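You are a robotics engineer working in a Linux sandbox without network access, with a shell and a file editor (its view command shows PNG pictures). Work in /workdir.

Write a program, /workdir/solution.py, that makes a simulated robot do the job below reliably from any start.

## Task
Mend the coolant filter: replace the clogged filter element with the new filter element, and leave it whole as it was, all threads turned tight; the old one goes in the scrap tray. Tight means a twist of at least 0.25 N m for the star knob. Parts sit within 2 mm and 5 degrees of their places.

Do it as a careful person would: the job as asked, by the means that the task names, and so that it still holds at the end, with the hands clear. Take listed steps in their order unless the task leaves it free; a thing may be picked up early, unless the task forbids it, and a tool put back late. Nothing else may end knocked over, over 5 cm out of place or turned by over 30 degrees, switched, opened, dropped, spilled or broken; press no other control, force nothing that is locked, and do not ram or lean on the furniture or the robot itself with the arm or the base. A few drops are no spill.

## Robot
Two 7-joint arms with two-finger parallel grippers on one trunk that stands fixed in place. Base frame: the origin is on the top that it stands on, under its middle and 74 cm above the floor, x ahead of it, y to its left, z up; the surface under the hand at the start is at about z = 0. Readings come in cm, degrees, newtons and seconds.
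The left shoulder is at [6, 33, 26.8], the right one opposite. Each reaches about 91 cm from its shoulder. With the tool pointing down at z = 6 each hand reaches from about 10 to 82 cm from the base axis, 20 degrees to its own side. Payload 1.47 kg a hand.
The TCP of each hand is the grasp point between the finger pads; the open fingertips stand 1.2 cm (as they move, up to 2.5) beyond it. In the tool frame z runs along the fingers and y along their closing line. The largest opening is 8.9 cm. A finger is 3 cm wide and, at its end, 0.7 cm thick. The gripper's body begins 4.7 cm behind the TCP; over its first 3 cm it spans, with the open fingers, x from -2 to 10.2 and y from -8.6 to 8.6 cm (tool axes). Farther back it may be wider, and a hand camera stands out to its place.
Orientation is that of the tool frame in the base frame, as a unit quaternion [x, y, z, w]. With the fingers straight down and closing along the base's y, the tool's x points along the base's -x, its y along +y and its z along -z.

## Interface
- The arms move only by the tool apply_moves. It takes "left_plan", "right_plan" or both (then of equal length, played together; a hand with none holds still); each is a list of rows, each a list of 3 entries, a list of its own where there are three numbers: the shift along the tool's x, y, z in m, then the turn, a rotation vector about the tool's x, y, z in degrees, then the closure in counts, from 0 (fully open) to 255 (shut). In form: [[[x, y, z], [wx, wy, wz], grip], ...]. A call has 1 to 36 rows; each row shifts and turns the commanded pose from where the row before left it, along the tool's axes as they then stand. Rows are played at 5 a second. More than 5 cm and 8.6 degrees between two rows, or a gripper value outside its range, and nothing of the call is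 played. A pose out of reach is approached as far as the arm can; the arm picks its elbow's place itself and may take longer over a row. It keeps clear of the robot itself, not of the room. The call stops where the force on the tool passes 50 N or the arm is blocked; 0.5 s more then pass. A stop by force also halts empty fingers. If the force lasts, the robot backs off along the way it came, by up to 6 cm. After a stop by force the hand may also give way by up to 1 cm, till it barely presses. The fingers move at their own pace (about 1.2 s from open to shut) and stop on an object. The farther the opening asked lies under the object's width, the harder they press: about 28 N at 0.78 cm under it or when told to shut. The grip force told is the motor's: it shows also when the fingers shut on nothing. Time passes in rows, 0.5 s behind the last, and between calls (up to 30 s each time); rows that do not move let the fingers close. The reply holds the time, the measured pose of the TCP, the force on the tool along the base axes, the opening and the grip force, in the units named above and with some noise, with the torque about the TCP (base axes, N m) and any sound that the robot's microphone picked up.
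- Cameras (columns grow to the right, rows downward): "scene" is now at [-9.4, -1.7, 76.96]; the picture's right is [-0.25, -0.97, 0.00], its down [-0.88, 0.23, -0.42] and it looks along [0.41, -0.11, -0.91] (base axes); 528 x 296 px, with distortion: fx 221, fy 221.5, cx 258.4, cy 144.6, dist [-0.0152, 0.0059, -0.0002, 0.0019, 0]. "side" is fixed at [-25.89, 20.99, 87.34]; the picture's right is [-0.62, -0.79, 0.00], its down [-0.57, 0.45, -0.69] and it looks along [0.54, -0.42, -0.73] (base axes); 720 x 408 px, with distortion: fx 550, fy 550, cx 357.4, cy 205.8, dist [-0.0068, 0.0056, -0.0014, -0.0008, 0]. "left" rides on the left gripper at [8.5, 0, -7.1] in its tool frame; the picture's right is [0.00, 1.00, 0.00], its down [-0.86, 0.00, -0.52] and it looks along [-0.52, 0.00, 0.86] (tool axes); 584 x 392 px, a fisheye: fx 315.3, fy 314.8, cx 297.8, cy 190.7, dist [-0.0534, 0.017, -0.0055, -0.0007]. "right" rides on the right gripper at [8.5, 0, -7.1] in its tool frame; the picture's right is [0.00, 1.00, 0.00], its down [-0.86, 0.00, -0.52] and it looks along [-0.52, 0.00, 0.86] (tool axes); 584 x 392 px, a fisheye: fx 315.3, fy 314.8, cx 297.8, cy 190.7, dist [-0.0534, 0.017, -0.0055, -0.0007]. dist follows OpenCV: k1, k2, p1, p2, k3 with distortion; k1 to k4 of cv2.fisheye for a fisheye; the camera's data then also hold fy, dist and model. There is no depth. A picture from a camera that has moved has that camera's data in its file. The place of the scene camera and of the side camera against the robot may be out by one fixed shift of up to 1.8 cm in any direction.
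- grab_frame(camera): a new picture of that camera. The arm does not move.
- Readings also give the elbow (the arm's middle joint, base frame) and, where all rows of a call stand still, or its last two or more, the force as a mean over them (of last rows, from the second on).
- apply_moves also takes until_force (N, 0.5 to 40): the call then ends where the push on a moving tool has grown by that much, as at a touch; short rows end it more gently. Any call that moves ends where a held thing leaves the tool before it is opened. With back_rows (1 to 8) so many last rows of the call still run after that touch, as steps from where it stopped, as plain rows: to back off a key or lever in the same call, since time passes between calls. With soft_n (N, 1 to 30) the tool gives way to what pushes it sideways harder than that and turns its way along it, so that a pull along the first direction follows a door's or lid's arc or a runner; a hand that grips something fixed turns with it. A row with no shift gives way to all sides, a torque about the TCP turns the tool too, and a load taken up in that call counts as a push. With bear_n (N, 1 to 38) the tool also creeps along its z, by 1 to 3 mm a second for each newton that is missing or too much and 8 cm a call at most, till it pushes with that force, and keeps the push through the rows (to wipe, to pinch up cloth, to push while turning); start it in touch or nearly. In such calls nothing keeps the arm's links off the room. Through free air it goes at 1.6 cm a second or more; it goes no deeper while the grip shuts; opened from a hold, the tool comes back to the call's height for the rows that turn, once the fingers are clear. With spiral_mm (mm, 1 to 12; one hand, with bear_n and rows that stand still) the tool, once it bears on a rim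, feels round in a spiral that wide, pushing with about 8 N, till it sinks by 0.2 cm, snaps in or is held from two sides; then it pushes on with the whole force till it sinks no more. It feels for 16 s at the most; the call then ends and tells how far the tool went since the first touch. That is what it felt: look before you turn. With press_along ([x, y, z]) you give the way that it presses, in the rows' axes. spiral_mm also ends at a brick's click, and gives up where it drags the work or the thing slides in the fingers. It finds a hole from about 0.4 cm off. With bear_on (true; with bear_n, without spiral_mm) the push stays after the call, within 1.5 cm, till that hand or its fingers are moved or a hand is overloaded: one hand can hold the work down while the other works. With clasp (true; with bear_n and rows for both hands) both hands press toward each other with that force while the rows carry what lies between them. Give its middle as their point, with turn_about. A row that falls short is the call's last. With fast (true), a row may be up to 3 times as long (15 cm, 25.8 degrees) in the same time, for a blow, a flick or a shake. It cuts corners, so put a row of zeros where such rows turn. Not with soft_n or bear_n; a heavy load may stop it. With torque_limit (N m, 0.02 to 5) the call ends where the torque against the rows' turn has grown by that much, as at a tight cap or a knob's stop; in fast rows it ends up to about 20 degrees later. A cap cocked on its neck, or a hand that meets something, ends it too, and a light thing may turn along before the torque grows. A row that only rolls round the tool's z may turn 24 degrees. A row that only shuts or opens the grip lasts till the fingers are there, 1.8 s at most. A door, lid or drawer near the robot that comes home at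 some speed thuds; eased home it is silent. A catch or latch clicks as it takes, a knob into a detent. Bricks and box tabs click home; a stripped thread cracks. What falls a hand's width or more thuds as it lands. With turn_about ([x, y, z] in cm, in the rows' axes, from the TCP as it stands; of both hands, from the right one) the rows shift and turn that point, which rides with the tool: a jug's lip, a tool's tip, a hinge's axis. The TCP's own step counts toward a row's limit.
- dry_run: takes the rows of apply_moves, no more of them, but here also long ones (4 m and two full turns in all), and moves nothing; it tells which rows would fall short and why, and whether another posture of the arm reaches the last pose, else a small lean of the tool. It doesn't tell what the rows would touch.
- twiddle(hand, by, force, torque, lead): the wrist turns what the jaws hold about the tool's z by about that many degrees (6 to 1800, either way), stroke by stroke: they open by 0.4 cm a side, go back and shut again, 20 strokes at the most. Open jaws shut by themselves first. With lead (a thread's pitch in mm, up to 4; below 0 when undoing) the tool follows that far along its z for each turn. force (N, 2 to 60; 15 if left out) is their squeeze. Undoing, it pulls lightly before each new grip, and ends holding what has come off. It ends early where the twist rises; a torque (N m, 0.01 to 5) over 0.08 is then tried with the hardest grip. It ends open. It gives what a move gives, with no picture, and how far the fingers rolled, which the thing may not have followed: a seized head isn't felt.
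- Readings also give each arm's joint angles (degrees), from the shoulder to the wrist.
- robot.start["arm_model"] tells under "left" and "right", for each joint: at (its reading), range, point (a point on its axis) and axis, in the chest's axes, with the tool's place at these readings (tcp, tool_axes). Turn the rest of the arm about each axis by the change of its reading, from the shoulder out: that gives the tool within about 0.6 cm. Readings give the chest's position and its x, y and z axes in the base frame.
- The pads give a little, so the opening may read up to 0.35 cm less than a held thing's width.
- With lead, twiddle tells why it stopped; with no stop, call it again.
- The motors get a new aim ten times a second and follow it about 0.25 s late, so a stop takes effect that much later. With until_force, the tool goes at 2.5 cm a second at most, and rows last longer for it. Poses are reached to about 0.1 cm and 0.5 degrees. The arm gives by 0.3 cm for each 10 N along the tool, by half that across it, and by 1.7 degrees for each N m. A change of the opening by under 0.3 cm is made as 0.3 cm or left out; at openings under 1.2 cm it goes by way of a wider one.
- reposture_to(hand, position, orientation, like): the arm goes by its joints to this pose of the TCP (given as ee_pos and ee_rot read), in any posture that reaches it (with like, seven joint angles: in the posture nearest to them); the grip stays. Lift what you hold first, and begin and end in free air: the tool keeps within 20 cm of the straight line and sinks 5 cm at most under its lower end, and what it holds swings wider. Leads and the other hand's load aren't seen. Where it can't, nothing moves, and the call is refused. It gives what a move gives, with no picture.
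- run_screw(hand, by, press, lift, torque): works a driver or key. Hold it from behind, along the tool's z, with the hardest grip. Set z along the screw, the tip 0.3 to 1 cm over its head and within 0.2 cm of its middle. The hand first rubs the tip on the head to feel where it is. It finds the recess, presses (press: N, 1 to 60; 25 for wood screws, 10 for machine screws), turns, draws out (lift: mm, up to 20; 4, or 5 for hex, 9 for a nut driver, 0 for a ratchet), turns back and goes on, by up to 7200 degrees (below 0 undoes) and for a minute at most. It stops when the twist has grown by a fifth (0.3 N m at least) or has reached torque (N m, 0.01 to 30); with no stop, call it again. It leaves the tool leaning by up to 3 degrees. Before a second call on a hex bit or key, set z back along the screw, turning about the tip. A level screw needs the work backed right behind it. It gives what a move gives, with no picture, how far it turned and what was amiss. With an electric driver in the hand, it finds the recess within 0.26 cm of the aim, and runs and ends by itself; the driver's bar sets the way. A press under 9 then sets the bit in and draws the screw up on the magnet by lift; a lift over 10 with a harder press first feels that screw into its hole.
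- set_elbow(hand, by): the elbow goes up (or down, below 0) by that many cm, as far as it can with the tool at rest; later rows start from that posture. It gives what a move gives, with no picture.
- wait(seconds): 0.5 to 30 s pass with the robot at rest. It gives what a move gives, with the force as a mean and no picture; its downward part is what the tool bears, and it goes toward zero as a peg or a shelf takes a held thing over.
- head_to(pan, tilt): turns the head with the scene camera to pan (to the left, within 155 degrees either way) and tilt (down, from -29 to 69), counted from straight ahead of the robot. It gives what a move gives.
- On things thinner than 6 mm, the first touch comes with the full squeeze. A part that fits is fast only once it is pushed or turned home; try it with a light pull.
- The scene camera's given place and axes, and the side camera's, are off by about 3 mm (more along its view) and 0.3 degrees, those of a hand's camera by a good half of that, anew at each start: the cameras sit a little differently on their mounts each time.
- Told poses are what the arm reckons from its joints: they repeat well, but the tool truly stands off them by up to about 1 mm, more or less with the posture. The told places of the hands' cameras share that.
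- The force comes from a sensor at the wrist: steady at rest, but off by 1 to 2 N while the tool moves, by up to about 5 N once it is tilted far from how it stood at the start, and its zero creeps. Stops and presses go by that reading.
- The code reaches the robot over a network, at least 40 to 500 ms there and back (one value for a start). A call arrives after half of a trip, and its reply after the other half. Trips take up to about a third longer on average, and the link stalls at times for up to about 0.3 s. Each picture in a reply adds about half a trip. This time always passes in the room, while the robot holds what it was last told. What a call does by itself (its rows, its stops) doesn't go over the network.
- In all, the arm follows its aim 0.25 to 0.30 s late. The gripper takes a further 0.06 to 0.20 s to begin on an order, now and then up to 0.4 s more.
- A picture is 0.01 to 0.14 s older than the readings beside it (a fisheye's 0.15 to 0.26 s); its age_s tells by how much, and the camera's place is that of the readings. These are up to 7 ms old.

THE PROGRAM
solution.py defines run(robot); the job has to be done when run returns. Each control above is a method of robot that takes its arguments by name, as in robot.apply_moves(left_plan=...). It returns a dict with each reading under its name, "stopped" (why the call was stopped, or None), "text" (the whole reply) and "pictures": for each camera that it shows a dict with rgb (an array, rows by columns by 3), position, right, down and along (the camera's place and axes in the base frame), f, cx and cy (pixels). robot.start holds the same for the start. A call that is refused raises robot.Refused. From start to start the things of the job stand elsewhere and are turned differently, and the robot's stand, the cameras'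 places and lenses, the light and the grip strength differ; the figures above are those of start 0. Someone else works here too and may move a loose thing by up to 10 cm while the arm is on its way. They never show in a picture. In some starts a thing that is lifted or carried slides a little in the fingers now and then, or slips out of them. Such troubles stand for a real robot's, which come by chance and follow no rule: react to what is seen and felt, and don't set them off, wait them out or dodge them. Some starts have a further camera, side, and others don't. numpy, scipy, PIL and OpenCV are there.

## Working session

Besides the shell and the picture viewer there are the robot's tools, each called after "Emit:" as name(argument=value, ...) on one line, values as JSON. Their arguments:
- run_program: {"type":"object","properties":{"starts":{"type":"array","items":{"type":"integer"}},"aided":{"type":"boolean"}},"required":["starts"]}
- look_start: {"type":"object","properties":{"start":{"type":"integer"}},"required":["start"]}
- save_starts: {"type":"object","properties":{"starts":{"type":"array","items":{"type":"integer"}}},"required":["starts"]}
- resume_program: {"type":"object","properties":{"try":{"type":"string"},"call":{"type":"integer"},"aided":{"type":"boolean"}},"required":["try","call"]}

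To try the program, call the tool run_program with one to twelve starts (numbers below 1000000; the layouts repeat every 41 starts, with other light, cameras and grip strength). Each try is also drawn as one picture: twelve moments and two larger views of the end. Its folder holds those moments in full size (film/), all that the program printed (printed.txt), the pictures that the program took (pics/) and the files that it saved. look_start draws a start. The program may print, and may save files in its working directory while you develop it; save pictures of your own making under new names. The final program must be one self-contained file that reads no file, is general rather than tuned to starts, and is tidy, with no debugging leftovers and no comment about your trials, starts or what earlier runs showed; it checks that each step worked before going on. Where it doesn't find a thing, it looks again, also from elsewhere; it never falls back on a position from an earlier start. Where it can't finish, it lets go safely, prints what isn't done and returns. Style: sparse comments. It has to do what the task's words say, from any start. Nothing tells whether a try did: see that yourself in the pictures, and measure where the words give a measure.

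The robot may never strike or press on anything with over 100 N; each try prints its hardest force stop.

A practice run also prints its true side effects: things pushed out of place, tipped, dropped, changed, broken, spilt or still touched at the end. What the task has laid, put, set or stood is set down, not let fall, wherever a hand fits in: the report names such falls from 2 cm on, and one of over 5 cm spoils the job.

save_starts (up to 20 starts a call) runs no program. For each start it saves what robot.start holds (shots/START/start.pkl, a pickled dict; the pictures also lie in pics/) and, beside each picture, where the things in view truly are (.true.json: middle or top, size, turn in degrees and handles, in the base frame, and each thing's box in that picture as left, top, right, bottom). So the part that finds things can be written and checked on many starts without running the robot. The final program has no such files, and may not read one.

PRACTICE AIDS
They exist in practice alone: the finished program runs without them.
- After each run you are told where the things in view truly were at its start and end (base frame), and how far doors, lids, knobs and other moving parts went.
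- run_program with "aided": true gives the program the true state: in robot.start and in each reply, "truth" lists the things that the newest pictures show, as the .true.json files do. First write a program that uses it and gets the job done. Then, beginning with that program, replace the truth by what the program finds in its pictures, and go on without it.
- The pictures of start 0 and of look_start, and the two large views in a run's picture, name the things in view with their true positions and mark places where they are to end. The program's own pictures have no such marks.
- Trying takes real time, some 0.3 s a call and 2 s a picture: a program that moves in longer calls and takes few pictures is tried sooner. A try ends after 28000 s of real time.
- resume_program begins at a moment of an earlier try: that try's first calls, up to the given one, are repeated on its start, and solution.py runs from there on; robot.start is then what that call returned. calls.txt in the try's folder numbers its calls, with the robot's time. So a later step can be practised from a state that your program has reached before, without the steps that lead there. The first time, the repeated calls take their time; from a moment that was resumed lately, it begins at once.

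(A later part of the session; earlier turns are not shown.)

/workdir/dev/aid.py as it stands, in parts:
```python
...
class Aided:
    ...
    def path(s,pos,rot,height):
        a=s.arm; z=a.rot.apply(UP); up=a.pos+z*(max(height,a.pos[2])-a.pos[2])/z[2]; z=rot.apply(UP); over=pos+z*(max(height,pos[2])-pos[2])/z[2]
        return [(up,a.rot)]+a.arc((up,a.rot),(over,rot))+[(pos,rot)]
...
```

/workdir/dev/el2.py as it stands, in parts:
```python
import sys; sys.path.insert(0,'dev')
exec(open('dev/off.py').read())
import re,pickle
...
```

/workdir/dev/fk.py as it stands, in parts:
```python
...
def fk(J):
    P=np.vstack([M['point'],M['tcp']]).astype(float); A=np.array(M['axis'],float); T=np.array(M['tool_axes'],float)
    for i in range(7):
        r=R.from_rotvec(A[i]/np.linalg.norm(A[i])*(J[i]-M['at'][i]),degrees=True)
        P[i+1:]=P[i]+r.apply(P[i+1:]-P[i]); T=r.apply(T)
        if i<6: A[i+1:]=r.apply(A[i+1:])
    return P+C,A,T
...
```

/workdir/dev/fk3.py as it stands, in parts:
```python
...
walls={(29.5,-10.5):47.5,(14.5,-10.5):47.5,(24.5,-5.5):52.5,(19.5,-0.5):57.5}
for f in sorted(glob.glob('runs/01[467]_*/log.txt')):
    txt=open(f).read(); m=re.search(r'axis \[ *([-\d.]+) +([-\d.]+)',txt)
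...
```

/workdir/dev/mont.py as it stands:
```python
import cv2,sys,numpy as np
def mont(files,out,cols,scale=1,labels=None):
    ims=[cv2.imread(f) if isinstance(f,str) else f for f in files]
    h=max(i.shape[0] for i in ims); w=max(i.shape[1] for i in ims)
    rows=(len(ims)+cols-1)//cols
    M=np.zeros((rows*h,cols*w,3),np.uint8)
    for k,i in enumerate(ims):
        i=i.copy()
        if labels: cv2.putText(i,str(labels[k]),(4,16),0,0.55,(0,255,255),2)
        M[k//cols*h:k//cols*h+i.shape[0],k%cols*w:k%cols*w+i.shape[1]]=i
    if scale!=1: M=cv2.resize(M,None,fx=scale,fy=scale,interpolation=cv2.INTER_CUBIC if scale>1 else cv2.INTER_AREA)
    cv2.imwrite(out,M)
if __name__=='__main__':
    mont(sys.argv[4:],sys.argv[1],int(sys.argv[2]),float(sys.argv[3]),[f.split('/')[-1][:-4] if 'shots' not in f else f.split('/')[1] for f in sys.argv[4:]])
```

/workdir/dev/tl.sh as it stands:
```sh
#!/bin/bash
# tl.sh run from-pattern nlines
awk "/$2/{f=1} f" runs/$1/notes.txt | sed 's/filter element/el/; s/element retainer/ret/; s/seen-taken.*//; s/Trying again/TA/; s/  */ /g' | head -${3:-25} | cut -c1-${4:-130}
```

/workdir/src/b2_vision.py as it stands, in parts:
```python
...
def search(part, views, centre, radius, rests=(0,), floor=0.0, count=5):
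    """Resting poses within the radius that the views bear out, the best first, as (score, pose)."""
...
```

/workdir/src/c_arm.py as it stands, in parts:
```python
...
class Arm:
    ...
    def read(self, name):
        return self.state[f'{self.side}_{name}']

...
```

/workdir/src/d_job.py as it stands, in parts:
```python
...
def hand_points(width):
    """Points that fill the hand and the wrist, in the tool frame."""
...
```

```bash
cd /workdir; echo == 5; dev/tl.sh 023_start5 "STEP 7" 26 125; echo == 16;  dev/tl.sh 023_start16 "STEP 7" 22 125;  echo == 19;  dev/tl.sh 023_start19 "STEP 7" 14 125; grep "DROP element ret\|seek element ret" runs/023_start19/notes.txt | head -3 | cut -c1-120
```

```text
== 5
[287 t457] STEP 7 fit the ret real 1097
[291 t465] confirm ret True [ 32.01 -15.88 1. ] err [ 0.01 0.02 -0. ] tilt 0/0
[298 t474] took ret w 2.08 [ 32. -15.86 1. ] err [ 0.1 0.04 -0. ] tilt 0/0 
[304 t484] DROP ret at [ 24.15 -14.28 19. ]
TA: the left arm was stopped on its way
[323 t530] inspect ret [ 25.57 -12.12 1.46] -> 1.22 [ 25.66 -12.1 1.35] err [-0.04 0. -0.05] tilt 126/128
[323 t530] seek ret [ 25.66 -12.1 1.35] err [-0.04 0. -0.05] tilt 126/128
[324 t530] move 28.8 polar [ 50. -67. 3. 153. -20.] overhang -13
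[329 t545] confirm ret True [ 25.63 -12.23 1.35] err [-0.07 -0.13 -0.05] tilt 127/128
[336 t555] took ret w 3.72 [ 25.69 -12.23 1.35] err [-0.11 -0.13 -0.05] tilt 127/128 
[338 t558] move 4.1 polar [ 51. -68. 3. 15. -21.] overhang -20
[342 t567] load ret w 3.72 [ 26.01 -15.01 8.45] err [-0.09 0.09 -0.05] tilt 128/129 
[347 t574] confirm ret True [ 25.97 -14.94 1.46] err [-0.13 0.16 0.06] tilt 134/128
[348 t574] move 29.6 polar [ 51. -68. 3. 16. -20.] overhang -20
[351 t576] confirm ret True [ 26.04 -14.99 1.46] err [-0.06 0.11 0.06] tilt 135/128
[357 t584] took ret w 3.72 [ 26.04 -14.99 1.46] err [-0.16 0.11 0.06] tilt 135/128 
[359 t587] move 3.7 polar [ 51. -67. 3. 0. -13.] overhang -19
[363 t592] load ret w 3.72 [ 26.02 -14.91 8.42] err [-0.08 0.09 0.02] tilt 128/122 
[368 t598] confirm ret True [ 26. -15.19 1.46] err [0. 0.01 0.06] tilt 127/128
[372 t603] move 28.2 polar [ 52. -67. 3. 0. -20.] overhang -21
[376 t608] confirm ret True [ 26. -15.15 1.46] err [-0. 0.05 0.06] tilt 127/128
[383 t618] took ret w 3.72 [ 25.95 -15.17 1.46] err [-0.05 0.03 0.06] tilt 127/128 
[385 t620] move 4.0 polar [ 52. -68. 3. 15. -20.] overhang -20
[389 t626] load ret w 3.72 [ 25.94 -15.08 8.44] err [-0.06 0.02 0.04] tilt 128/129 
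[394 t632] confirm ret True [ 26.05 -15. 1.46] err [-0.05 0. 0.06] tilt 128/128
[395 t632] move 27.0 polar [ 51. -67. 3. 15. -20.] overhang -20
== 16
[245 t498] STEP 7 fit the ret real 1061
[249 t505] confirm ret True [ 19.06 -21.03 1. ] err [-0.14 -0.03 -0. ] tilt 0/0
[258 t520] confirm ret False [ 19.06 -21.03 1. ] err [ 6.96 2.27 -0. ] tilt 0/0
TA: ret: the fingers did not close on it
[281 t580] inspect ret [ 11.92 -23.38 1. ] -> 1.3 [ 11.94 -23.38 1. ] err [-0.16 -0.08 -0. ] tilt 0/0
[281 t580] seek ret [ 11.94 -23.38 1. ] err [-0.16 -0.08 -0. ] tilt 0/0
TA: the ret is out of reach
[349 t656] inspect ret [ 11.94 -23.39 1. ] -> 1.29 [ 11.91 -23.35 1. ] err [-0.19 -0.05 0. ] tilt 0/0
[349 t656] seek ret [ 11.91 -23.35 1. ] err [-0.19 -0.05 0. ] tilt 0/0
TA: the ret is out of reach
[416 t736] inspect ret [ 11.94 -23.36 1. ] -> 1.3 [ 11.93 -23.39 0.99] err [-0.17 -0.09 -0.01] tilt 0/0
[416 t736] seek ret [ 11.93 -23.39 0.99] err [-0.17 -0.09 -0.01] tilt 0/0
TA: the ret is out of reach
[484 t806] inspect ret [ 11.92 -23.4 1. ] -> 1.29 [ 11.9 -23.36 1. ] err [-0.2 -0.06 0. ] tilt 0/0
[484 t806] seek ret [ 11.9 -23.36 1. ] err [-0.2 -0.06 0. ] tilt 0/0
TA: the ret is out of reach
[551 t875] inspect ret [ 11.93 -23.37 1. ] -> 1.28 [ 11.92 -23.33 1. ] err [-0.18 -0.03 0. ] tilt 0/0
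[551 t875] seek ret [ 11.92 -23.33 1. ] err [-0.18 -0.03 0. ] tilt 0/0
TA: the ret is out of reach
[618 t946] inspect ret [ 11.91 -23.44 1. ] -> 1.26 [ 11.91 -23.32 1.01] err [-0.19 -0.02 0.01] tilt 0/0
[618 t946] seek ret [ 11.91 -23.32 1.01] err [-0.19 -0.02 0.01] tilt 0/0
TA: the ret is out of reach
== 19
[247 t525] STEP 7 fit the ret real 1122
[251 t532] confirm ret True [ 22.03 -10.97 1. ] err [ 0.03 0.03 -0. ] tilt 0/0
[258 t543] took ret w 2.13 [ 22.03 -10.97 1. ] err [-0.07 0.03 0. ] tilt 0/0 
[263 t553] DROP ret at [15.98 -3.31 19.11]
TA: the left arm was stopped on its way
[282 t612] inspect ret [16.24 -6.22 1.86] -> 0.81 [16.43 -6.22 1.65] err [ 3.83 21.28 0.65] tilt 126/0
[291 t634] inspect ret [19.68 -2.8 1.46] -> 0.76 [19.73 -3.02 1.66] err [ 7.13 24.48 0.66] tilt 122/0
[318 t700] inspect ret [ 12.28 -28.12 1. ] -> 1.22 [ 12.51 -27.53 1. ] err [-0.09 -0.03 -0. ] tilt 0/0
[318 t700] seek ret [ 12.51 -27.53 1. ] err [-0.09 -0.03 -0. ] tilt 0/0
TA: the ret is out of reach
[386 t772] inspect ret [ 12.54 -27.54 1.28] -> 1.2 [ 12.51 -27.55 1. ] err [-0.09 -0.05 -0. ] tilt 0/0
[386 t772] seek ret [ 12.51 -27.55 1. ] err [-0.09 -0.05 -0. ] tilt 0/0
TA: the ret is out of reach
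[450 t849] inspect ret [ 12.63 -27.56 1.28] -> 1.21 [ 12.55 -27.54 1. ] err [-0.05 -0.04 -0. ] tilt 0/0
[263 t553] DROP element retainer at [15.98 -3.31 19.11]
[318 t700] seek element retainer [ 12.51 -27.53   1.  ] err [-0.09 -0.03 -0.  ] tilt 0/0
[386 t772] seek element retainer [ 12.51 -27.55   1.  ] err [-0.09 -0.05 -0.  ] tilt 0/0
```

```bash
cd /workdir; echo == 43; dev/tl.sh 023_start43 "STEP 10" 32 125; echo == 9;  dev/tl.sh 023_start9 "STEP 5" 14 125;  echo == 36;  dev/tl.sh 023_start36 "STEP 5" 16 125
```

```text
== 43
[535 t1146] STEP 10 fit the star knob real 2476
[536 t1146] move 43.0 polar [76. 54. 3. -0. 60.] overhang -31
[543 t1161] confirm star knob True [51.06 94.37 1.26] err [ 0.06 -0.13 -0.04] tilt 180/180
[550 t1173] took star knob w 3.81 [51.04 94.39 1.26] err [ 0.04 -0.11 -0.04] tilt 180/180 
[552 t1176] move 6.0 polar [ 49. 43. 3. 0. -30.] overhang -37
[560 t1188] load star knob w 3.81 [40.97 65.87 9.4 ] err [ 0.07 -0.03 -0. ] tilt 90/90 
[565 t1196] confirm star knob False [41.05 66.08 1.84] err [ 0.35 -0.32 -0.06] tilt 90/90
[586 t1249] inspect star knob [40.67 66.4 1.84] -> 1.13 [40.71 66.4 1.85] err [ 0.01 0. -0.05] tilt 90/90
[586 t1249] seek star knob [40.71 66.4 1.85] err [ 0.01 0. -0.05] tilt 90/90
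[587 t1249] move 15.1 polar [48. 44. 3. -0. 45.] overhang -41
[593 t1265] confirm star knob True [40.75 66.37 1.85] err [ 0.05 -0.03 -0.05] tilt 91/90
[597 t1273] confirm star knob True [40.75 66.37 1.85] err [ 0.05 -0.03 -0.05] tilt 91/90
TA: star knob: the fingers met something
[598 t1273] move 16.6 polar [ 48. 44. 3. 161. -32.] overhang -43
[606 t1289] confirm star knob True [40.78 66.43 1.85] err [ 0.08 0.03 -0.05] tilt 91/90
[615 t1304] confirm star knob True [40.75 66.65 1.85] err [ 0.15 0.05 -0.05] tilt 90/90
TA: star knob: the fingers did not close on it
[622 t1316] move 16.0 polar [ 48. 44. 3. -19. 60.] overhang -40
[628 t1325] confirm star knob True [40.64 66.53 1.85] err [ 0.04 -0.07 -0.05] tilt 91/90
[637 t1340] confirm star knob True [40.47 66.68 1.85] err [ 0.07 -0.02 -0.05] tilt 92/90
TA: star knob: the fingers did not close on it
[638 t1340] move 17.1 polar [ 48. 44. 3. -161. -32.] overhang -44
[646 t1355] confirm star knob True [40.54 66.78 1.85] err [ 0.14 0.08 -0.05] tilt 91/90
[655 t1370] confirm star knob True [40.79 66.7 1.85] err [ 0.09 0.1 -0.05] tilt 91/90
TA: star knob: the fingers did not close on it
[656 t1370] move 16.8 polar [ 48. 44. 3. -160. -32.] overhang -44
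[658 t1373] confirm star knob True [40.79 66.73 1.85] err [ 0.09 0.13 -0.05] tilt 91/90
[667 t1388] confirm star knob True [40.93 66.67 1.85] err [ 0.13 0.07 -0.05] tilt 90/90
TA: star knob: the fingers did not close on it
[668 t1388] move 16.7 polar [ 48. 44. 3. -160. -32.] overhang -44
[670 t1390] confirm star knob True [40.93 66.72 1.85] err [ 0.13 0.12 -0.05] tilt 91/90
[679 t1404] confirm star knob True [41. 66.67 1.85] err [ 0.1 0.07 -0.05] tilt 90/90
== 9
[155 t255] STEP 5 put the clogged element in the tray real 618
[160 t260] confirm clogged el True [ 29.53 -10.48 7.3 ] err [0.03 0.02 0. ] tilt 0/0
[167 t272] took clogged el w 4.35 [ 29.47 -10.51 7.3 ] err [-0.03 -0.01 0. ] tilt 0/0 
[172 t286] DROP clogged el at [ 31.92 -29.46 13.81]
TA: the left arm was stopped on its way
[192 t332] inspect clogged el [ 32.54 -30.16 3.6 ] -> 1.17 [ 32.51 -30.08 3.6 ] err [0.01 0.02 0. ] tilt 0/0
[192 t332] seek clogged el [ 32.51 -30.08 3.6 ] err [0.01 0.02 0. ] tilt 0/0
[201 t357] tray [ 32.03 -29.48 0.4 ] 85 [31.7, -29.3, 1.5] -93.0
[205 t365] confirm clogged el True [ 32.56 -30.03 3.6 ] err [0.06 0.07 0. ] tilt 0/0
[212 t376] took clogged el w 4.35 [ 32.55 -30.03 3.6 ] err [-0.05 0.07 0. ] tilt 0/0 
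[216 t382] load clogged el w 4.35 [ 31.99 -29.49 10.61] err [-0.01 0.01 0.01] tilt 0/0 
[221 t390] confirm clogged el True [ 32.15 -29.52 3.6 ] err [0.05 0.08 0. ] tilt 0/0
[221 t390] STEP 6 fit the new el real 935
[224 t394] confirm new el True [ 19.17 -15.24 3.2 ] err [0.07 0.06 0. ] tilt 0/0
== 36
[168 t334] STEP 5 put the clogged element in the tray real 795
[172 t338] confirm clogged el True [19.48 -0.5 7.3 ] err [-0.02 -0. 0. ] tilt 0/0
[179 t350] took clogged el w 4.32 [19.47 -0.51 7.3 ] err [-0.03 -0.01 0. ] tilt 0/0 
[184 t363] DROP clogged el at [ 27.63 -17.23 21.95]
TA: the left arm was stopped on its way
[203 t403] inspect clogged el [ 19.81 -14.71 2.2 ] -> 1.12 [ 19.97 -14.73 2.26] err [ 0.07 -0.03 0.16] tilt 89/90
[203 t403] seek clogged el [ 19.97 -14.73 2.26] err [ 0.07 -0.03 0.16] tilt 89/90
[212 t421] tray [ 28.98 -20.5 0.4 ] 125 [29.2, -20.7, 1.5] -56.0
[213 t421] move 13.9 polar [ 50. -73. 3. 34. -32.] overhang -33
[218 t430] confirm clogged el True [ 19.96 -14.72 2.26] err [ 0.06 -0.02 0.16] tilt 90/90
[225 t440] took clogged el w 4.16 [ 19.96 -14.72 2.26] err [ 0.06 -0.02 0.16] tilt 90/90 
[227 t443] move 5.0 polar [ 57. -67. 4. 15. 58.] overhang -31
[236 t457] load clogged el w 4.16 [ 29.01 -20.51 10.58] err [-0.09 0.19 -0.02] tilt 0/180 
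TA: the left arm was stopped on its way
[240 t463] move 16.0 polar [47. -4. 4. 0. 58.] overhang -12
TA: the left arm was stopped on its way
```

```bash
cd /workdir; awk '$1>=282 && $1<=330' runs/023_start16/log.txt | grep dry | sed 's/can_follow<choose<grasp<take dry left hand would fall short://' | cut -c1-150 | awk '{$1=""; print}' | sort | uniq -c | sort -rn | head -8; grep -h "dry" runs/023_*/log.txt | sed -E 's/.*\(row [0-9]+: //; s/;.*//' | sort | uniq -c | sort -rn | head; sed -n 2,3p runs/023_start16/log.txt | cut -c1-250; grep -n "DROP\|seek" runs/023_start20/notes.txt | cut -c1-120
```

```text
      3  row 1, 2, 3, 4, 5, 6, 7 (row 1: the arm would meet the other arm; short by 0.0 cm and 6.0 degrees; no clear posture reaches the last pose from
      2  row 2, 3, 4, 5, 6 (row 2: the arm would meet the other arm; short by 0.0 cm and 25.0 degrees; no clear posture reaches the last pose from here
      2  row 1, 2, 3, 4, 5, 6, 7 (row 1: the arm would meet the other arm; short by 0.0 cm and 16.0 degrees; no clear posture reaches the last pose fro
      2  row 1, 2, 3, 4, 5, 6, 7 (row 1: the arm would meet the other arm; short by 0.0 cm and 13.0 degrees; no clear posture reaches the last pose fro
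      2  row 1, 2, 3, 4, 5, 6 (row 1: the arm would meet the other arm; short by 0.0 cm and 6.0 degrees; no clear posture reaches the last pose from he
      1  row 5 (row 5: the arm would meet the robot's body; short by 1.7 cm and 0.0 degrees; no clear posture reaches the last pose from here; it does
      1  row 1, 2, 3, 4, 6 (row 1: the arm would meet the other arm; short by 0.6 cm and 5.0 degrees; no clear posture reaches the last pose from here;
      1  row 1, 2, 3, 4, 5, 6, 7, 8 (row 1: the arm would meet the other arm; short by 0.6 cm and 14.0 degrees; no clear posture reaches the last pose
    849 the arm would meet the other arm
    160 joint 1 at its end (1 is at the shoulder)
     55 joint 2, 4 at its end (1 is at the shoulder)
     41 joint 4, 7 at its end (1 is at the shoulder)
      9 the arm would meet the robot's body
      7 joint 2, 4, 7 at its end (1 is at the shoulder)
      4 joint 4 at its end (1 is at the shoulder)
      1 # END real 3007 {'apply_moves': 974, 'reposture_to': 15, 'dry_run': 1201, 'grab_frame': 299, 'wait': 6, 'set_elbow': 3} cpu 369
      1 # END real 3001 {'apply_moves': 969, 'reposture_to': 13, 'dry_run': 1173, 'grab_frame': 281, 'wait': 17, 'set_elbow': 15} cpu 363
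      1 # END real 3001 {'apply_moves': 1607, 'reposture_to': 23, 'dry_run': 365, 'grab_frame': 370, 'set_elbow': 83, 'wait': 14} cpu 316
# drops planned {8, 2, 5, 7}
1 attempt<rise<reposture<choose_arm apply r  t 3.0 [36.79, -49.59, 39.25] F [0.02, 0.0, -0.02] Tz 0.0 w 8.88 0.1 J [-64, -27, 25, 112, 11, 92, 140] 
14:[101 t188] DROP sealing collar at [ 16.92 -14.01  15.13]
17:[120 t227] seek sealing collar [ 17.42 -12.14   0.39] err [ 0.02 -0.04 -0.01] tilt 0/180
31:[176 t317] DROP clogged filter element at [ 27.47 -27.41  21.88]
34:[195 t360] seek clogged filter element [ 36.83 -22.42   2.16] err [ 0.13 -0.02  0.06] tilt 90/90
45:[240 t440] DROP new filter element at [ 32.23 -12.45  22.07]
48:[259 t479] seek new filter element [ 38.05 -14.2    2.32] err [ 0.05 -0.    0.12] tilt 90/90
52:[286 t536] seek new filter element [ 38.11 -14.21   2.28] err [ 0.11 -0.01  0.08] tilt 90/90
56:[313 t591] seek new filter element [ 38.09 -14.23   2.33] err [ 0.09 -0.03  0.13] tilt 90/90
89:[514 t949] seek clogged filter element [ 27.01 -31.71   2.55] err [ 0.11 -0.01  0.05] tilt 91/90
```

View /workdir/runs/023_start16/film.png

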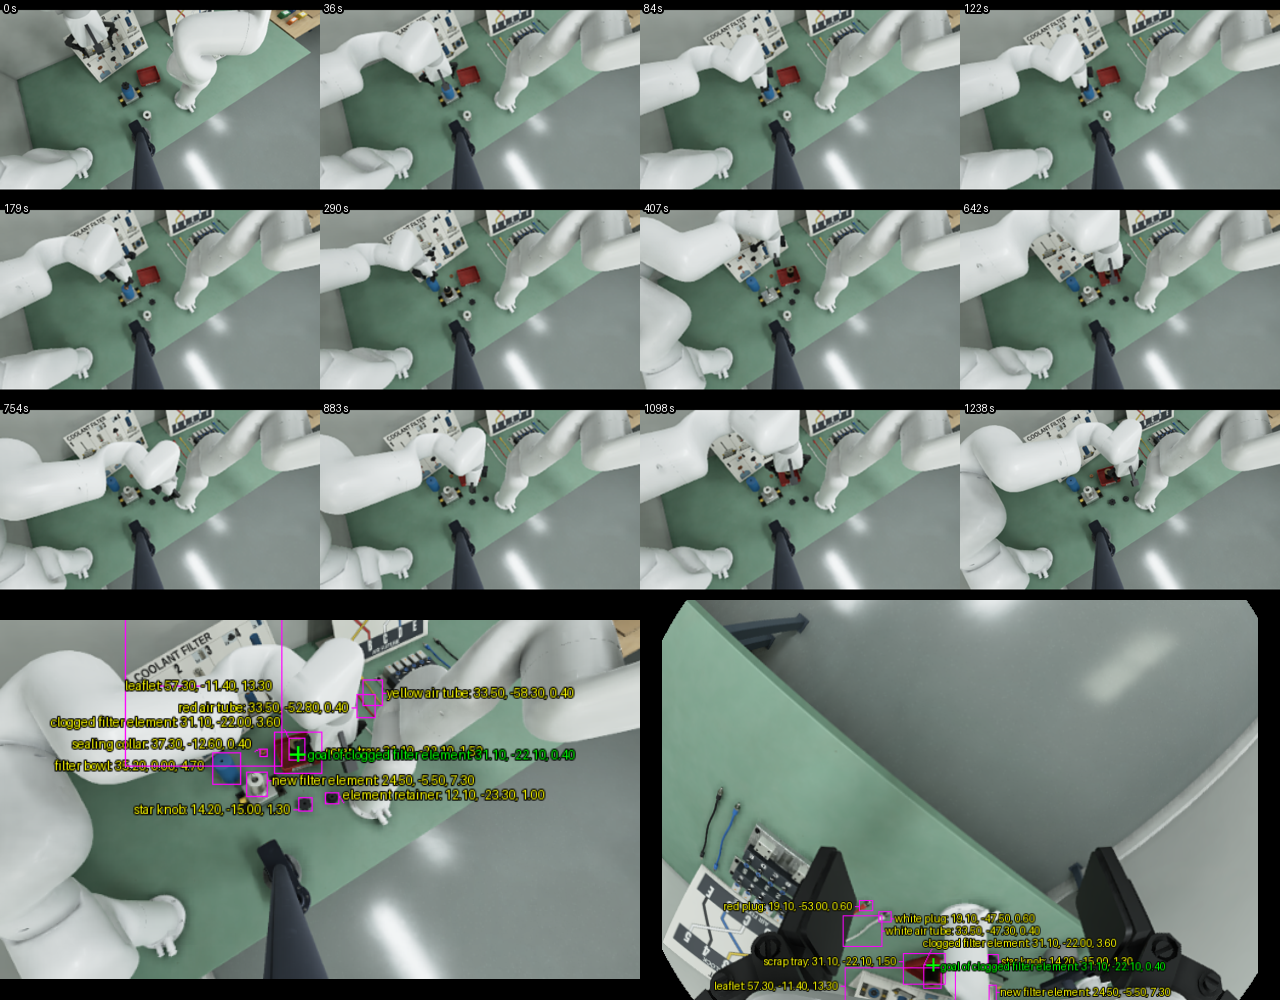

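```bash
cd /workdir; cat > dev/el3.py <<'E'
import sys; sys.path.insert(0,'dev')
exec(open('dev/off.py').read())
import re
from fk import fk
o={'mast':[],'right':[],'left':[]}
for run in sorted(glob.glob('runs/023_*'))+sorted(glob.glob('runs/01[467]_*')):
    for l in open(run+'/log.txt'):
        m=re.search(r'^(\d+) (\S+) .* l .* w ([\d.]+) .*J (\[[^\]]*\])',l)
        if not m: continue
        P,A,T=fk(eval(m[4])); pts=P[7]+Rotation.from_matrix(T.T).apply(hand_points(round(float(m[3]),0)))
        for k,c,top in (('mast',(0,0),80),('right',(6,-33),35),('left',(6,33),35)):
            p=pts[pts[:,2]<top]
            if len(p):
                d=np.hypot(p[:,0]-c[0],p[:,1]-c[1]); o[k].append((round(d.min(),1),round(p[d.argmin(),2]),run[5:],'M' if 'would meet' in l else ''))
for k,v in o.items():
    seen={}
    for x in sorted(v): seen.setdefault(x[2],x)
    print(k,[(float(a),b,c.replace('_start','/')) for a,b,c,d in list(seen.values())[:9]])
E
python3 dev/el3.py; dev/tl.sh 023_start20 "STEP 6" 22 125; grep -B3 -A1 "sits badly" runs/023_start12/notes.txt | cut -c1-150
```

```text
mast [(0.4, 39, '017/36'), (2.1, 40, '017/28'), (3.4, 21, '014/14'), (3.4, 37, '014/0'), (3.4, 39, '016/25'), (3.5, 15, '017/22'), (3.7, 22, '016/0'), (3.7, 43, '017/39'), (3.8, 31, '023/19')]
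right [(5.7, 16, '016/32'), (5.8, 13, '023/4'), (5.9, 29, '014/0'), (6.0, 34, '017/39'), (6.1, 22, '017/22'), (6.2, 25, '023/19'), (6.3, 12, '016/17'), (6.4, 12, '016/8'), (6.5, 16, '017/9')]
left [(7.5, 16, '016/31'), (8.9, 31, '017/20'), (10.9, 25, '023/43'), (11.2, 24, '023/28'), (11.6, 20, '023/20'), (13.2, 30, '014/2'), (13.2, 34, '023/4'), (13.8, 34, '016/15'), (14.4, 21, '016/18')]
[225 t415] STEP 6 fit the new el real 945
[228 t420] confirm new el True [ 40.66 -17.83 3.2 ] err [ 0.06 -0.03 0. ] tilt 0/0
[235 t430] took new el w 4.33 [ 40.67 -17.82 3.2 ] err [0.07 0.08 0. ] tilt 0/0 
[240 t440] DROP new el at [ 32.23 -12.45 22.07]
TA: the left arm was stopped on its way
[259 t479] inspect new el [ 38.2 -14.22 2.2 ] -> 1.03 [ 38.05 -14.2 2.32] err [ 0.05 -0. 0.12] tilt 90/90
[259 t479] seek new el [ 38.05 -14.2 2.32] err [ 0.05 -0. 0.12] tilt 90/90
[260 t479] move 11.8 polar [ 57. -55. 3. 55. -32.] overhang -19
[265 t495] confirm new el False [ 38.05 -14.2 2.32] err [ 0.05 -0. 0.12] tilt 90/90
[286 t536] inspect new el [ 38.19 -14.26 2.2 ] -> 0.99 [ 38.11 -14.21 2.28] err [ 0.11 -0.01 0.08] tilt 90/90
[286 t536] seek new el [ 38.11 -14.21 2.28] err [ 0.11 -0.01 0.08] tilt 90/90
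[287 t536] move 11.8 polar [ 57. -55. 3. 55. -32.] overhang -19
[292 t549] confirm new el False [ 38.11 -14.21 2.28] err [ 0.11 -0.01 0.08] tilt 90/90
[313 t591] inspect new el [ 38.15 -14.22 2.2 ] -> 0.99 [ 38.09 -14.23 2.33] err [ 0.09 -0.03 0.13] tilt 90/90
[313 t591] seek new el [ 38.09 -14.23 2.33] err [ 0.09 -0.03 0.13] tilt 90/90
[314 t591] move 14.6 polar [ 57. -56. 3. -125. -20.] overhang -17
[319 t609] confirm new el True [ 38.01 -14.18 2.33] err [0.01 0.02 0.13] tilt 90/90
[326 t620] took new el w 4.25 [ 38.01 -14.21 2.33] err [0.01 0.09 0.13] tilt 90/90 
[328 t622] move 11.3 polar [ 47. -29. 4. 0. 60.] overhang -11
[336 t636] load new el w 4.25 [48.06 10.05 10.45] err [-0.04 0.15 0.15] tilt 10/170 
[341 t643] confirm new el True [47.64 10.11 3.2 ] err [0.04 0.01 0. ] tilt 0/180
[349 t653] confirm new el True [47.58 10.14 3.2 ] err [-0.02 0.04 -0. ] tilt 0/180
[209 t376]     move 11.7 polar [ 43. -51.   3. -30. -15.] overhang -13
[213 t383]   confirm element retainer True [33.   -1.26  1.  ] err [ 0.    0.14 -0.  ] tilt 0/0
[223 t398]   confirm element retainer True [33.04 -1.28  1.  ] err [-0.06  0.12 -0.  ] tilt 0/0
Trying again: element retainer: it sits badly in the fingers
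[224 t398]     move 11.1 polar [ 44. -52.   3. -30.   0.] overhang -10
```

```bash
cd /workdir && wc -l src/* && cat src/a_head.py src/b1_parts.py
```

```text
   49 src/a_head.py
  120 src/b1_parts.py
  381 src/b2_vision.py
  180 src/c_arm.py
  816 src/d_job.py
 1546 total
"""Replace the element of the coolant filter. Lengths are in cm, angles in degrees."""
from dataclasses import dataclass
from functools import lru_cache, partial
from itertools import product

import cv2
import numpy as np
from scipy.spatial.transform import Rotation

UP = np.array([0.0, 0.0, 1.0])


class Trouble(Exception):
    """A step has not worked."""


def unit(v):
    return v / np.maximum(np.linalg.norm(v, axis=-1, keepdims=True), 1e-9)


def wrap(angle):
    return (angle + 180) % 360 - 180


def heading(v):
    return np.degrees(np.arctan2(v[1], v[0]))


def toward(angle):
    angle = np.radians(angle)
    return np.stack([np.cos(angle), np.sin(angle), np.zeros_like(angle)], -1)


def between(a, b):
    return np.degrees(np.arccos(np.clip(np.dot(a, b), -1, 1)))


def at_height(point, z):
    return np.array([point[0], point[1], z], float)


def apart(a, b):
    return np.hypot(a[0] - b[0], a[1] - b[1])


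def attitude(yaw, lean=0.0):
    """Fingers down and the hand's camera toward yaw; a positive lean lifts the camera's side."""
    return Rotation.from_euler('ZXY', [yaw, 180, lean], degrees=True)


# ---------------------------------------------------------------- the parts

@dataclass(frozen=True)
class Drum:
    """One round step of a part; low and high count from the part's foot, a bore shows in an end face."""
    radius: float
    low: float
    high: float
    colour: str
    bore: float = 0.0
    lobes: int = 0


@dataclass(frozen=True)
class Part:
    name: str
    drums: tuple
    seat: float     # height of its foot when it is fitted
    hold: float     # height above its foot of the pads' middle
    width: float
    gap: float      # opening of the jaws round it
    rests: tuple    # tilts at which it can come to rest

    @property
    def height(self):
        return max(d.high for d in self.drums)

    @property
    def radius(self):
        return max(d.radius for d in self.drums)

    @property
    def tall(self):
        return self.height > 4

    def sag(self, tilt):
        """How far its lowest point lies under the middle of its foot."""
        c, s = np.cos(np.radians(tilt)), np.sin(np.radians(tilt))
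        return max(d.radius * s - z * c for d in self.drums for z in (d.low, d.high))


@dataclass
class Pose:
    foot: np.ndarray
    rot: Rotation

    @property
    def axis(self):
        return self.rot.apply(UP)

    @property
    def tilt(self):
        return between(self.axis, UP)

    @property
    def level(self):
        return abs(self.tilt - 90) > 80

    def at(self, height):
        return self.foot + height * self.axis

    def __mul__(self, other):
        return Pose(self.foot + self.rot.apply(other.foot), self.rot * other.rot)

    def inv(self):
        return Pose(-self.rot.inv().apply(self.foot), self.rot.inv())


@dataclass
class Block:
    """A thing on the bench: an oblong of these half sides, grown by the radius. If hollow, only its wall."""
    middle: np.ndarray
    top: float
    radius: float = 0.0
    half: tuple = (0, 0)
    yaw: float = 0.0
    hollow: bool = False

    def distance(self, points):
        beyond = abs((points - self.middle) @ toward(self.yaw + np.array([0, 90])).T) - self.half
        return np.linalg.norm(np.maximum(beyond, 0), axis=-1) + np.minimum(beyond.max(-1), 0) - self.radius

    def depth(self, points):
        """How far the deepest of the points lies within 1 cm of it."""
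        distance = abs(self.distance(points)) - 0.2 if self.hollow else self.distance(points)
        return max(1 + np.minimum(-distance, self.top - points[:, 2]).max(), 0)


def standing(foot):
    return Pose(np.array(foot, float), Rotation.identity())


def element(name, caps, pleats):
    drums = Drum(2.2, 0, 0.4, caps, 0.85), Drum(2.13, 0.4, 6.0, pleats), Drum(2.2, 6.0, 6.4, caps, 0.85)
    return Part(name, drums, seat=4.1, hold=5.2, width=4.3, gap=6.8, rests=(0, 90))


KNOB = Part('star knob', (Drum(0.8, 0, 1.15, 'black', 0.38), Drum(1.84, 1.15, 2.5, 'black', 0.38, lobes=7)),
            seat=13.6, hold=1.75, width=3.8, gap=5.4, rests=(0, 49, 90, 180))
COLLAR = Part('sealing collar', (Drum(1.19, 0, 0.78, 'shiny'), Drum(1.2, 0.78, 0.8, 'copper', 0.5)),
              seat=12.8, hold=1.32, width=2.35, gap=4.0, rests=(0, 90))
BOWL = Part('filter bowl', (Drum(2.9, 0, 9.1, 'blue', 2.6), Drum(1.2, 9.1, 9.4, 'blue', 0.48)),
            seat=3.4, hold=6.8, width=5.75, gap=8.9, rests=(0, 90, 180))
RETAINER = Part('element retainer', (Drum(0.85, 0, 0.5, 'black', 0.48), Drum(1.9, 0.5, 0.8, 'black'),
                                     Drum(1.07, 0.8, 2.0, 'black', 0.48)),
                seat=10.0, hold=2.2, width=2.15, gap=4.4, rests=(0, 26, 128, 180))
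OLD = element('clogged filter element', 'tan', 'brown')
NEW = element('new filter element', 'white', 'grey')
FILTER = Part('filter', (Drum(2.9, 0, 9.1, 'blue'), Drum(1.2, 9.1, 10.2, 'shiny'),
                         Drum(1.84, 11.35, 12.7, 'black', 0.38, lobes=7)),
              seat=BOWL.seat, hold=0, width=0, gap=0, rests=(0,))

ROD_TOP, BLOCK_TOP, PLATE_TOP = 14.4, 3.4, 0.4
PLATE, BLOCK, PORTS = (7.1, 3.8), (4.2, 3.8), (7.0, 0.9)        # half sides
TRAY, TRAY_FLOOR, TRAY_TOP = (6.35, 5.6), 0.4, 3.0
PAD = 1.3       # from the TCP to the pads' middle
PITCH = 0.125
LOBE = 360 / 7
```

```bash
cd /workdir && cat src/c_arm.py
```

```text
# ---------------------------------------------------------------- moving

MAX_OPEN = 8.9
UPPER_ARM, FOREARM, WRIST_OFFSET, HAND_LENGTH = 29.8, 35.1, 7.6, 24.7
REACH = 62.5    # from the shoulder to the wrist, with some bend left in the elbow


def finger_reach(width):
    return np.interp(width, [0, 2.3, 3.3, 4.4, 5.4, 6.8, 8.9], [2.4, 2.5, 2.42, 2.32, 2.21, 1.91, 1.2])


def counts(width):
    return int(np.clip(round((MAX_OPEN - width) / 0.0349), 0, 255))


class Arm:
    """One arm. Its twist is the hand's yaw against the line from the shoulder, which the last joint has to make."""

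    def __init__(self, robot, side):
        self.robot, self.side, self.state = robot, side, robot.start
        self.sign = 1 if side == 'left' else -1
        self.shoulder = np.add(robot.start['arm_model'][side]['point'][0], robot.start['chest position'])
        self.base = at_height(self.shoulder, 0)
        self.closure = 0
        self.camera_error = np.zeros(6)
        self.elbow_room = UPPER_ARM     # how far the elbow may stand out to its side of the shoulder

    def read(self, name):
        return self.state[f'{self.side}_{name}']

    @property
    def pos(self):
        return np.array(self.read('ee_pos'), float)

    @property
    def rot(self):
        return Rotation.from_quat(self.read('ee_rot'))

    @property
    def width(self):
        return self.read('gripper_width')

    def bearing(self, point):
        return heading(point - self.base)

    @property
    def twist(self):
        return self.polar(self.pos, self.rot)[3]

    def polar(self, pos, rot):
        yaw, fingers = heading(rot.apply([0, 1, 0])) + 90, rot.apply(UP)
        lean = np.degrees(np.arctan2(fingers @ toward(yaw), -fingers[2]))
        return np.array([apart(pos, self.base), self.bearing(pos), pos[2], wrap(yaw - self.bearing(pos)), lean])

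    def wrist(self, pos, rot):
        """About where the wrist is at this pose, counted from the shoulder."""
        fingers = rot.apply(UP)
        flange = pos - HAND_LENGTH * fingers - self.shoulder
        return flange - WRIST_OFFSET * unit(flange - (flange @ fingers) * fingers)

    def overhang(self, pos, rot):
        """How far the raised elbow stands beyond its room at this pose."""
        wrist = self.wrist(pos, rot)
        span = np.linalg.norm(wrist)
        bend = np.arccos(np.clip((UPPER_ARM ** 2 + span ** 2 - FOREARM ** 2) / (2 * UPPER_ARM * span), -1, 1))
        return self.sign * toward(heading(wrist))[1] * UPPER_ARM * np.cos(np.arcsin(wrist[2] / span) + bend) - self.elbow_room

    def eased(self, pos, rot):
        """The pose drawn in or pushed out as far as the arm's reach and the elbow's room need."""
        wrist = self.wrist(pos, rot)
        outward = toward(heading(wrist))
        spare = np.sqrt(max(REACH ** 2 - wrist[2] ** 2, 0)) - np.hypot(*wrist[:2])
        shifts = (s for s in np.arange(0, min(spare, 30)) if self.overhang(pos + s * outward, rot) <= 0)
        return pos + next(shifts, min(spare, 0)) * outward, rot

    def route(self, pos, rot, height, twist='during'):
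        """Poses that go up, swing round the shoulder with the fingers down, and come down again.

        The wrist turns before, during or after the swing.
        """
        first, last = self.polar(self.pos, self.rot), self.polar(pos, rot)
        up, over = (np.r_[p[:2], max(p[2], height), p[3], 0] for p in (first, last))
        twisting = np.arange(5) == 3
        corner = {'before': np.where(twisting, over, up), 'during': up, 'after': np.where(twisting, up, over)}[twist]
        poses = []
        for start, end in zip((first, up, corner, over), (up, corner, over, last)):
            steps = int(np.ceil(np.max(abs(end - start) / [10, 12, 10, 30, 12]) - 0.03))
            for radius, bearing, z, turn, lean in np.linspace(start, end, steps + 1)[1:]:
                poses.append(self.eased(self.base + radius * toward(bearing) + z * UP, attitude(bearing + turn, lean)))
        return poses[:-1] + [(pos, rot)]

    def rows(self, poses, step=4.0, turn=8.0):
        pos, rot = self.pos, self.rot
        rows = []
        for goal, goal_rot in poses:
            spin = (rot.inv() * goal_rot).as_rotvec(degrees=True)
            if np.linalg.norm(goal - pos) < 0.015 and np.linalg.norm(spin) < 0.1:
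                continue
            n = int(np.ceil(max(np.linalg.norm(goal - pos) / step, np.linalg.norm(spin) / turn)))
            for _ in range(n):
                rows.append([(rot.inv().apply(goal - pos) / n / 100).tolist(), (spin / n).tolist(), self.closure])
                rot = rot * Rotation.from_rotvec(spin / n, degrees=True)
            pos = goal
        return rows

    def still(self, n):
        return [[[0, 0, 0], [0, 0, 0], self.closure]] * n

    def roll(self, angle, step=23.5, follow_thread=True):
        """Rows that turn the hand about the fingers; a positive angle drives a right-hand thread in."""
        n = int(np.ceil(abs(angle) / step))
        return [[[0, 0, follow_thread * PITCH * angle / 360 / n / 100], [0, 0, angle / n], self.closure]] * n

    def play(self, rows, **options):
        """True if all rows were played to their end."""
        for i in range(0, len(rows), 36):
            self.state = self.robot.apply_moves(**{f'{self.side}_plan': rows[i:i + 36]}, **options)
            if 'left the tool' in (self.state['stopped'] or ''):
                self.state = self.robot.wait(seconds=2)
                return False
            if self.state['stopped'] or 'out of reach' in self.state['text']:
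                return False
        return True

    def can_follow(self, poses):
        rows = self.rows(poses, step=400, turn=360)
        return not rows or 'fall short' not in self.robot.dry_run(**{f'{self.side}_plan': rows[:36]})['text']

    def attempt(self, poses, step=4.0):
        """True if the last pose was reached. Halts to see to the elbow where the hand leans or room is short."""
        leg = []
        for pos, rot in poses[:-1]:
            leg.append((pos, rot))
            if between(rot.apply(UP), -UP) > 5 or self.overhang(pos, rot) > -3:
                allowed = max(self.read('elbow')[1] * self.sign, self.shoulder[1] * self.sign + self.elbow_room + 2.5)
                arrived, leg = self.play(self.rows(leg, step)), []
                self.raise_elbow()
                if not arrived or self.read('elbow')[1] * self.sign > allowed + 0.3:
                    return False
        return self.play(self.rows(leg + poses[-1:], step) + self.still(2))

    def follow(self, poses, step=4.0):
        if not self.attempt(poses, step):
            raise Trouble(f'the {self.side} arm was stopped on its way')

    def trim(self, pos, rot):
        for _ in range(3):
            if np.linalg.norm(self.pos - pos) < 0.035 and (self.rot.inv() * rot).magnitude() < 0.005:
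                return
            self.follow([(pos, rot)])

    def feel(self, pos, rot, force=4.5):
        """Move to the pose; True if something was touched before it."""
        return not self.play(self.rows([(pos, rot)], step=0.5), until_force=force)

    def grip(self, width):
        if self.closure != counts(width):
            self.closure = counts(width)
            self.play(self.still(1))

    def raise_elbow(self):
        elbow = self.sign * (self.read('elbow') - self.shoulder)
        astray = elbow @ toward(heading(self.wrist(self.pos, self.rot)) + 90)
        if abs(astray) > 10 or (astray > 2 and elbow[1] > self.elbow_room - 4):
            self.state = self.robot.set_elbow(hand=self.side, by=20)

    def rise(self, height):
        goal = self.eased(at_height(self.pos, max(self.pos[2], height)), attitude(self.bearing(self.pos) + self.twist))
        return self.attempt(self.route(*goal, height))

    def reposture(self, pos, twist):
        if not self.rise(38) and self.pos[2] < 25:
            raise Trouble(f'the {self.side} arm cannot rise')
        bearing = self.bearing(pos)
        self.state = self.robot.reposture_to(
            hand=self.side, position=pos.tolist(), orientation=attitude(bearing + twist).as_quat().tolist(),
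            like=[float(a) for a in (-self.sign * bearing, -10, 0, 85, 0, 105, self.sign * twist)])
        self.raise_elbow()
```

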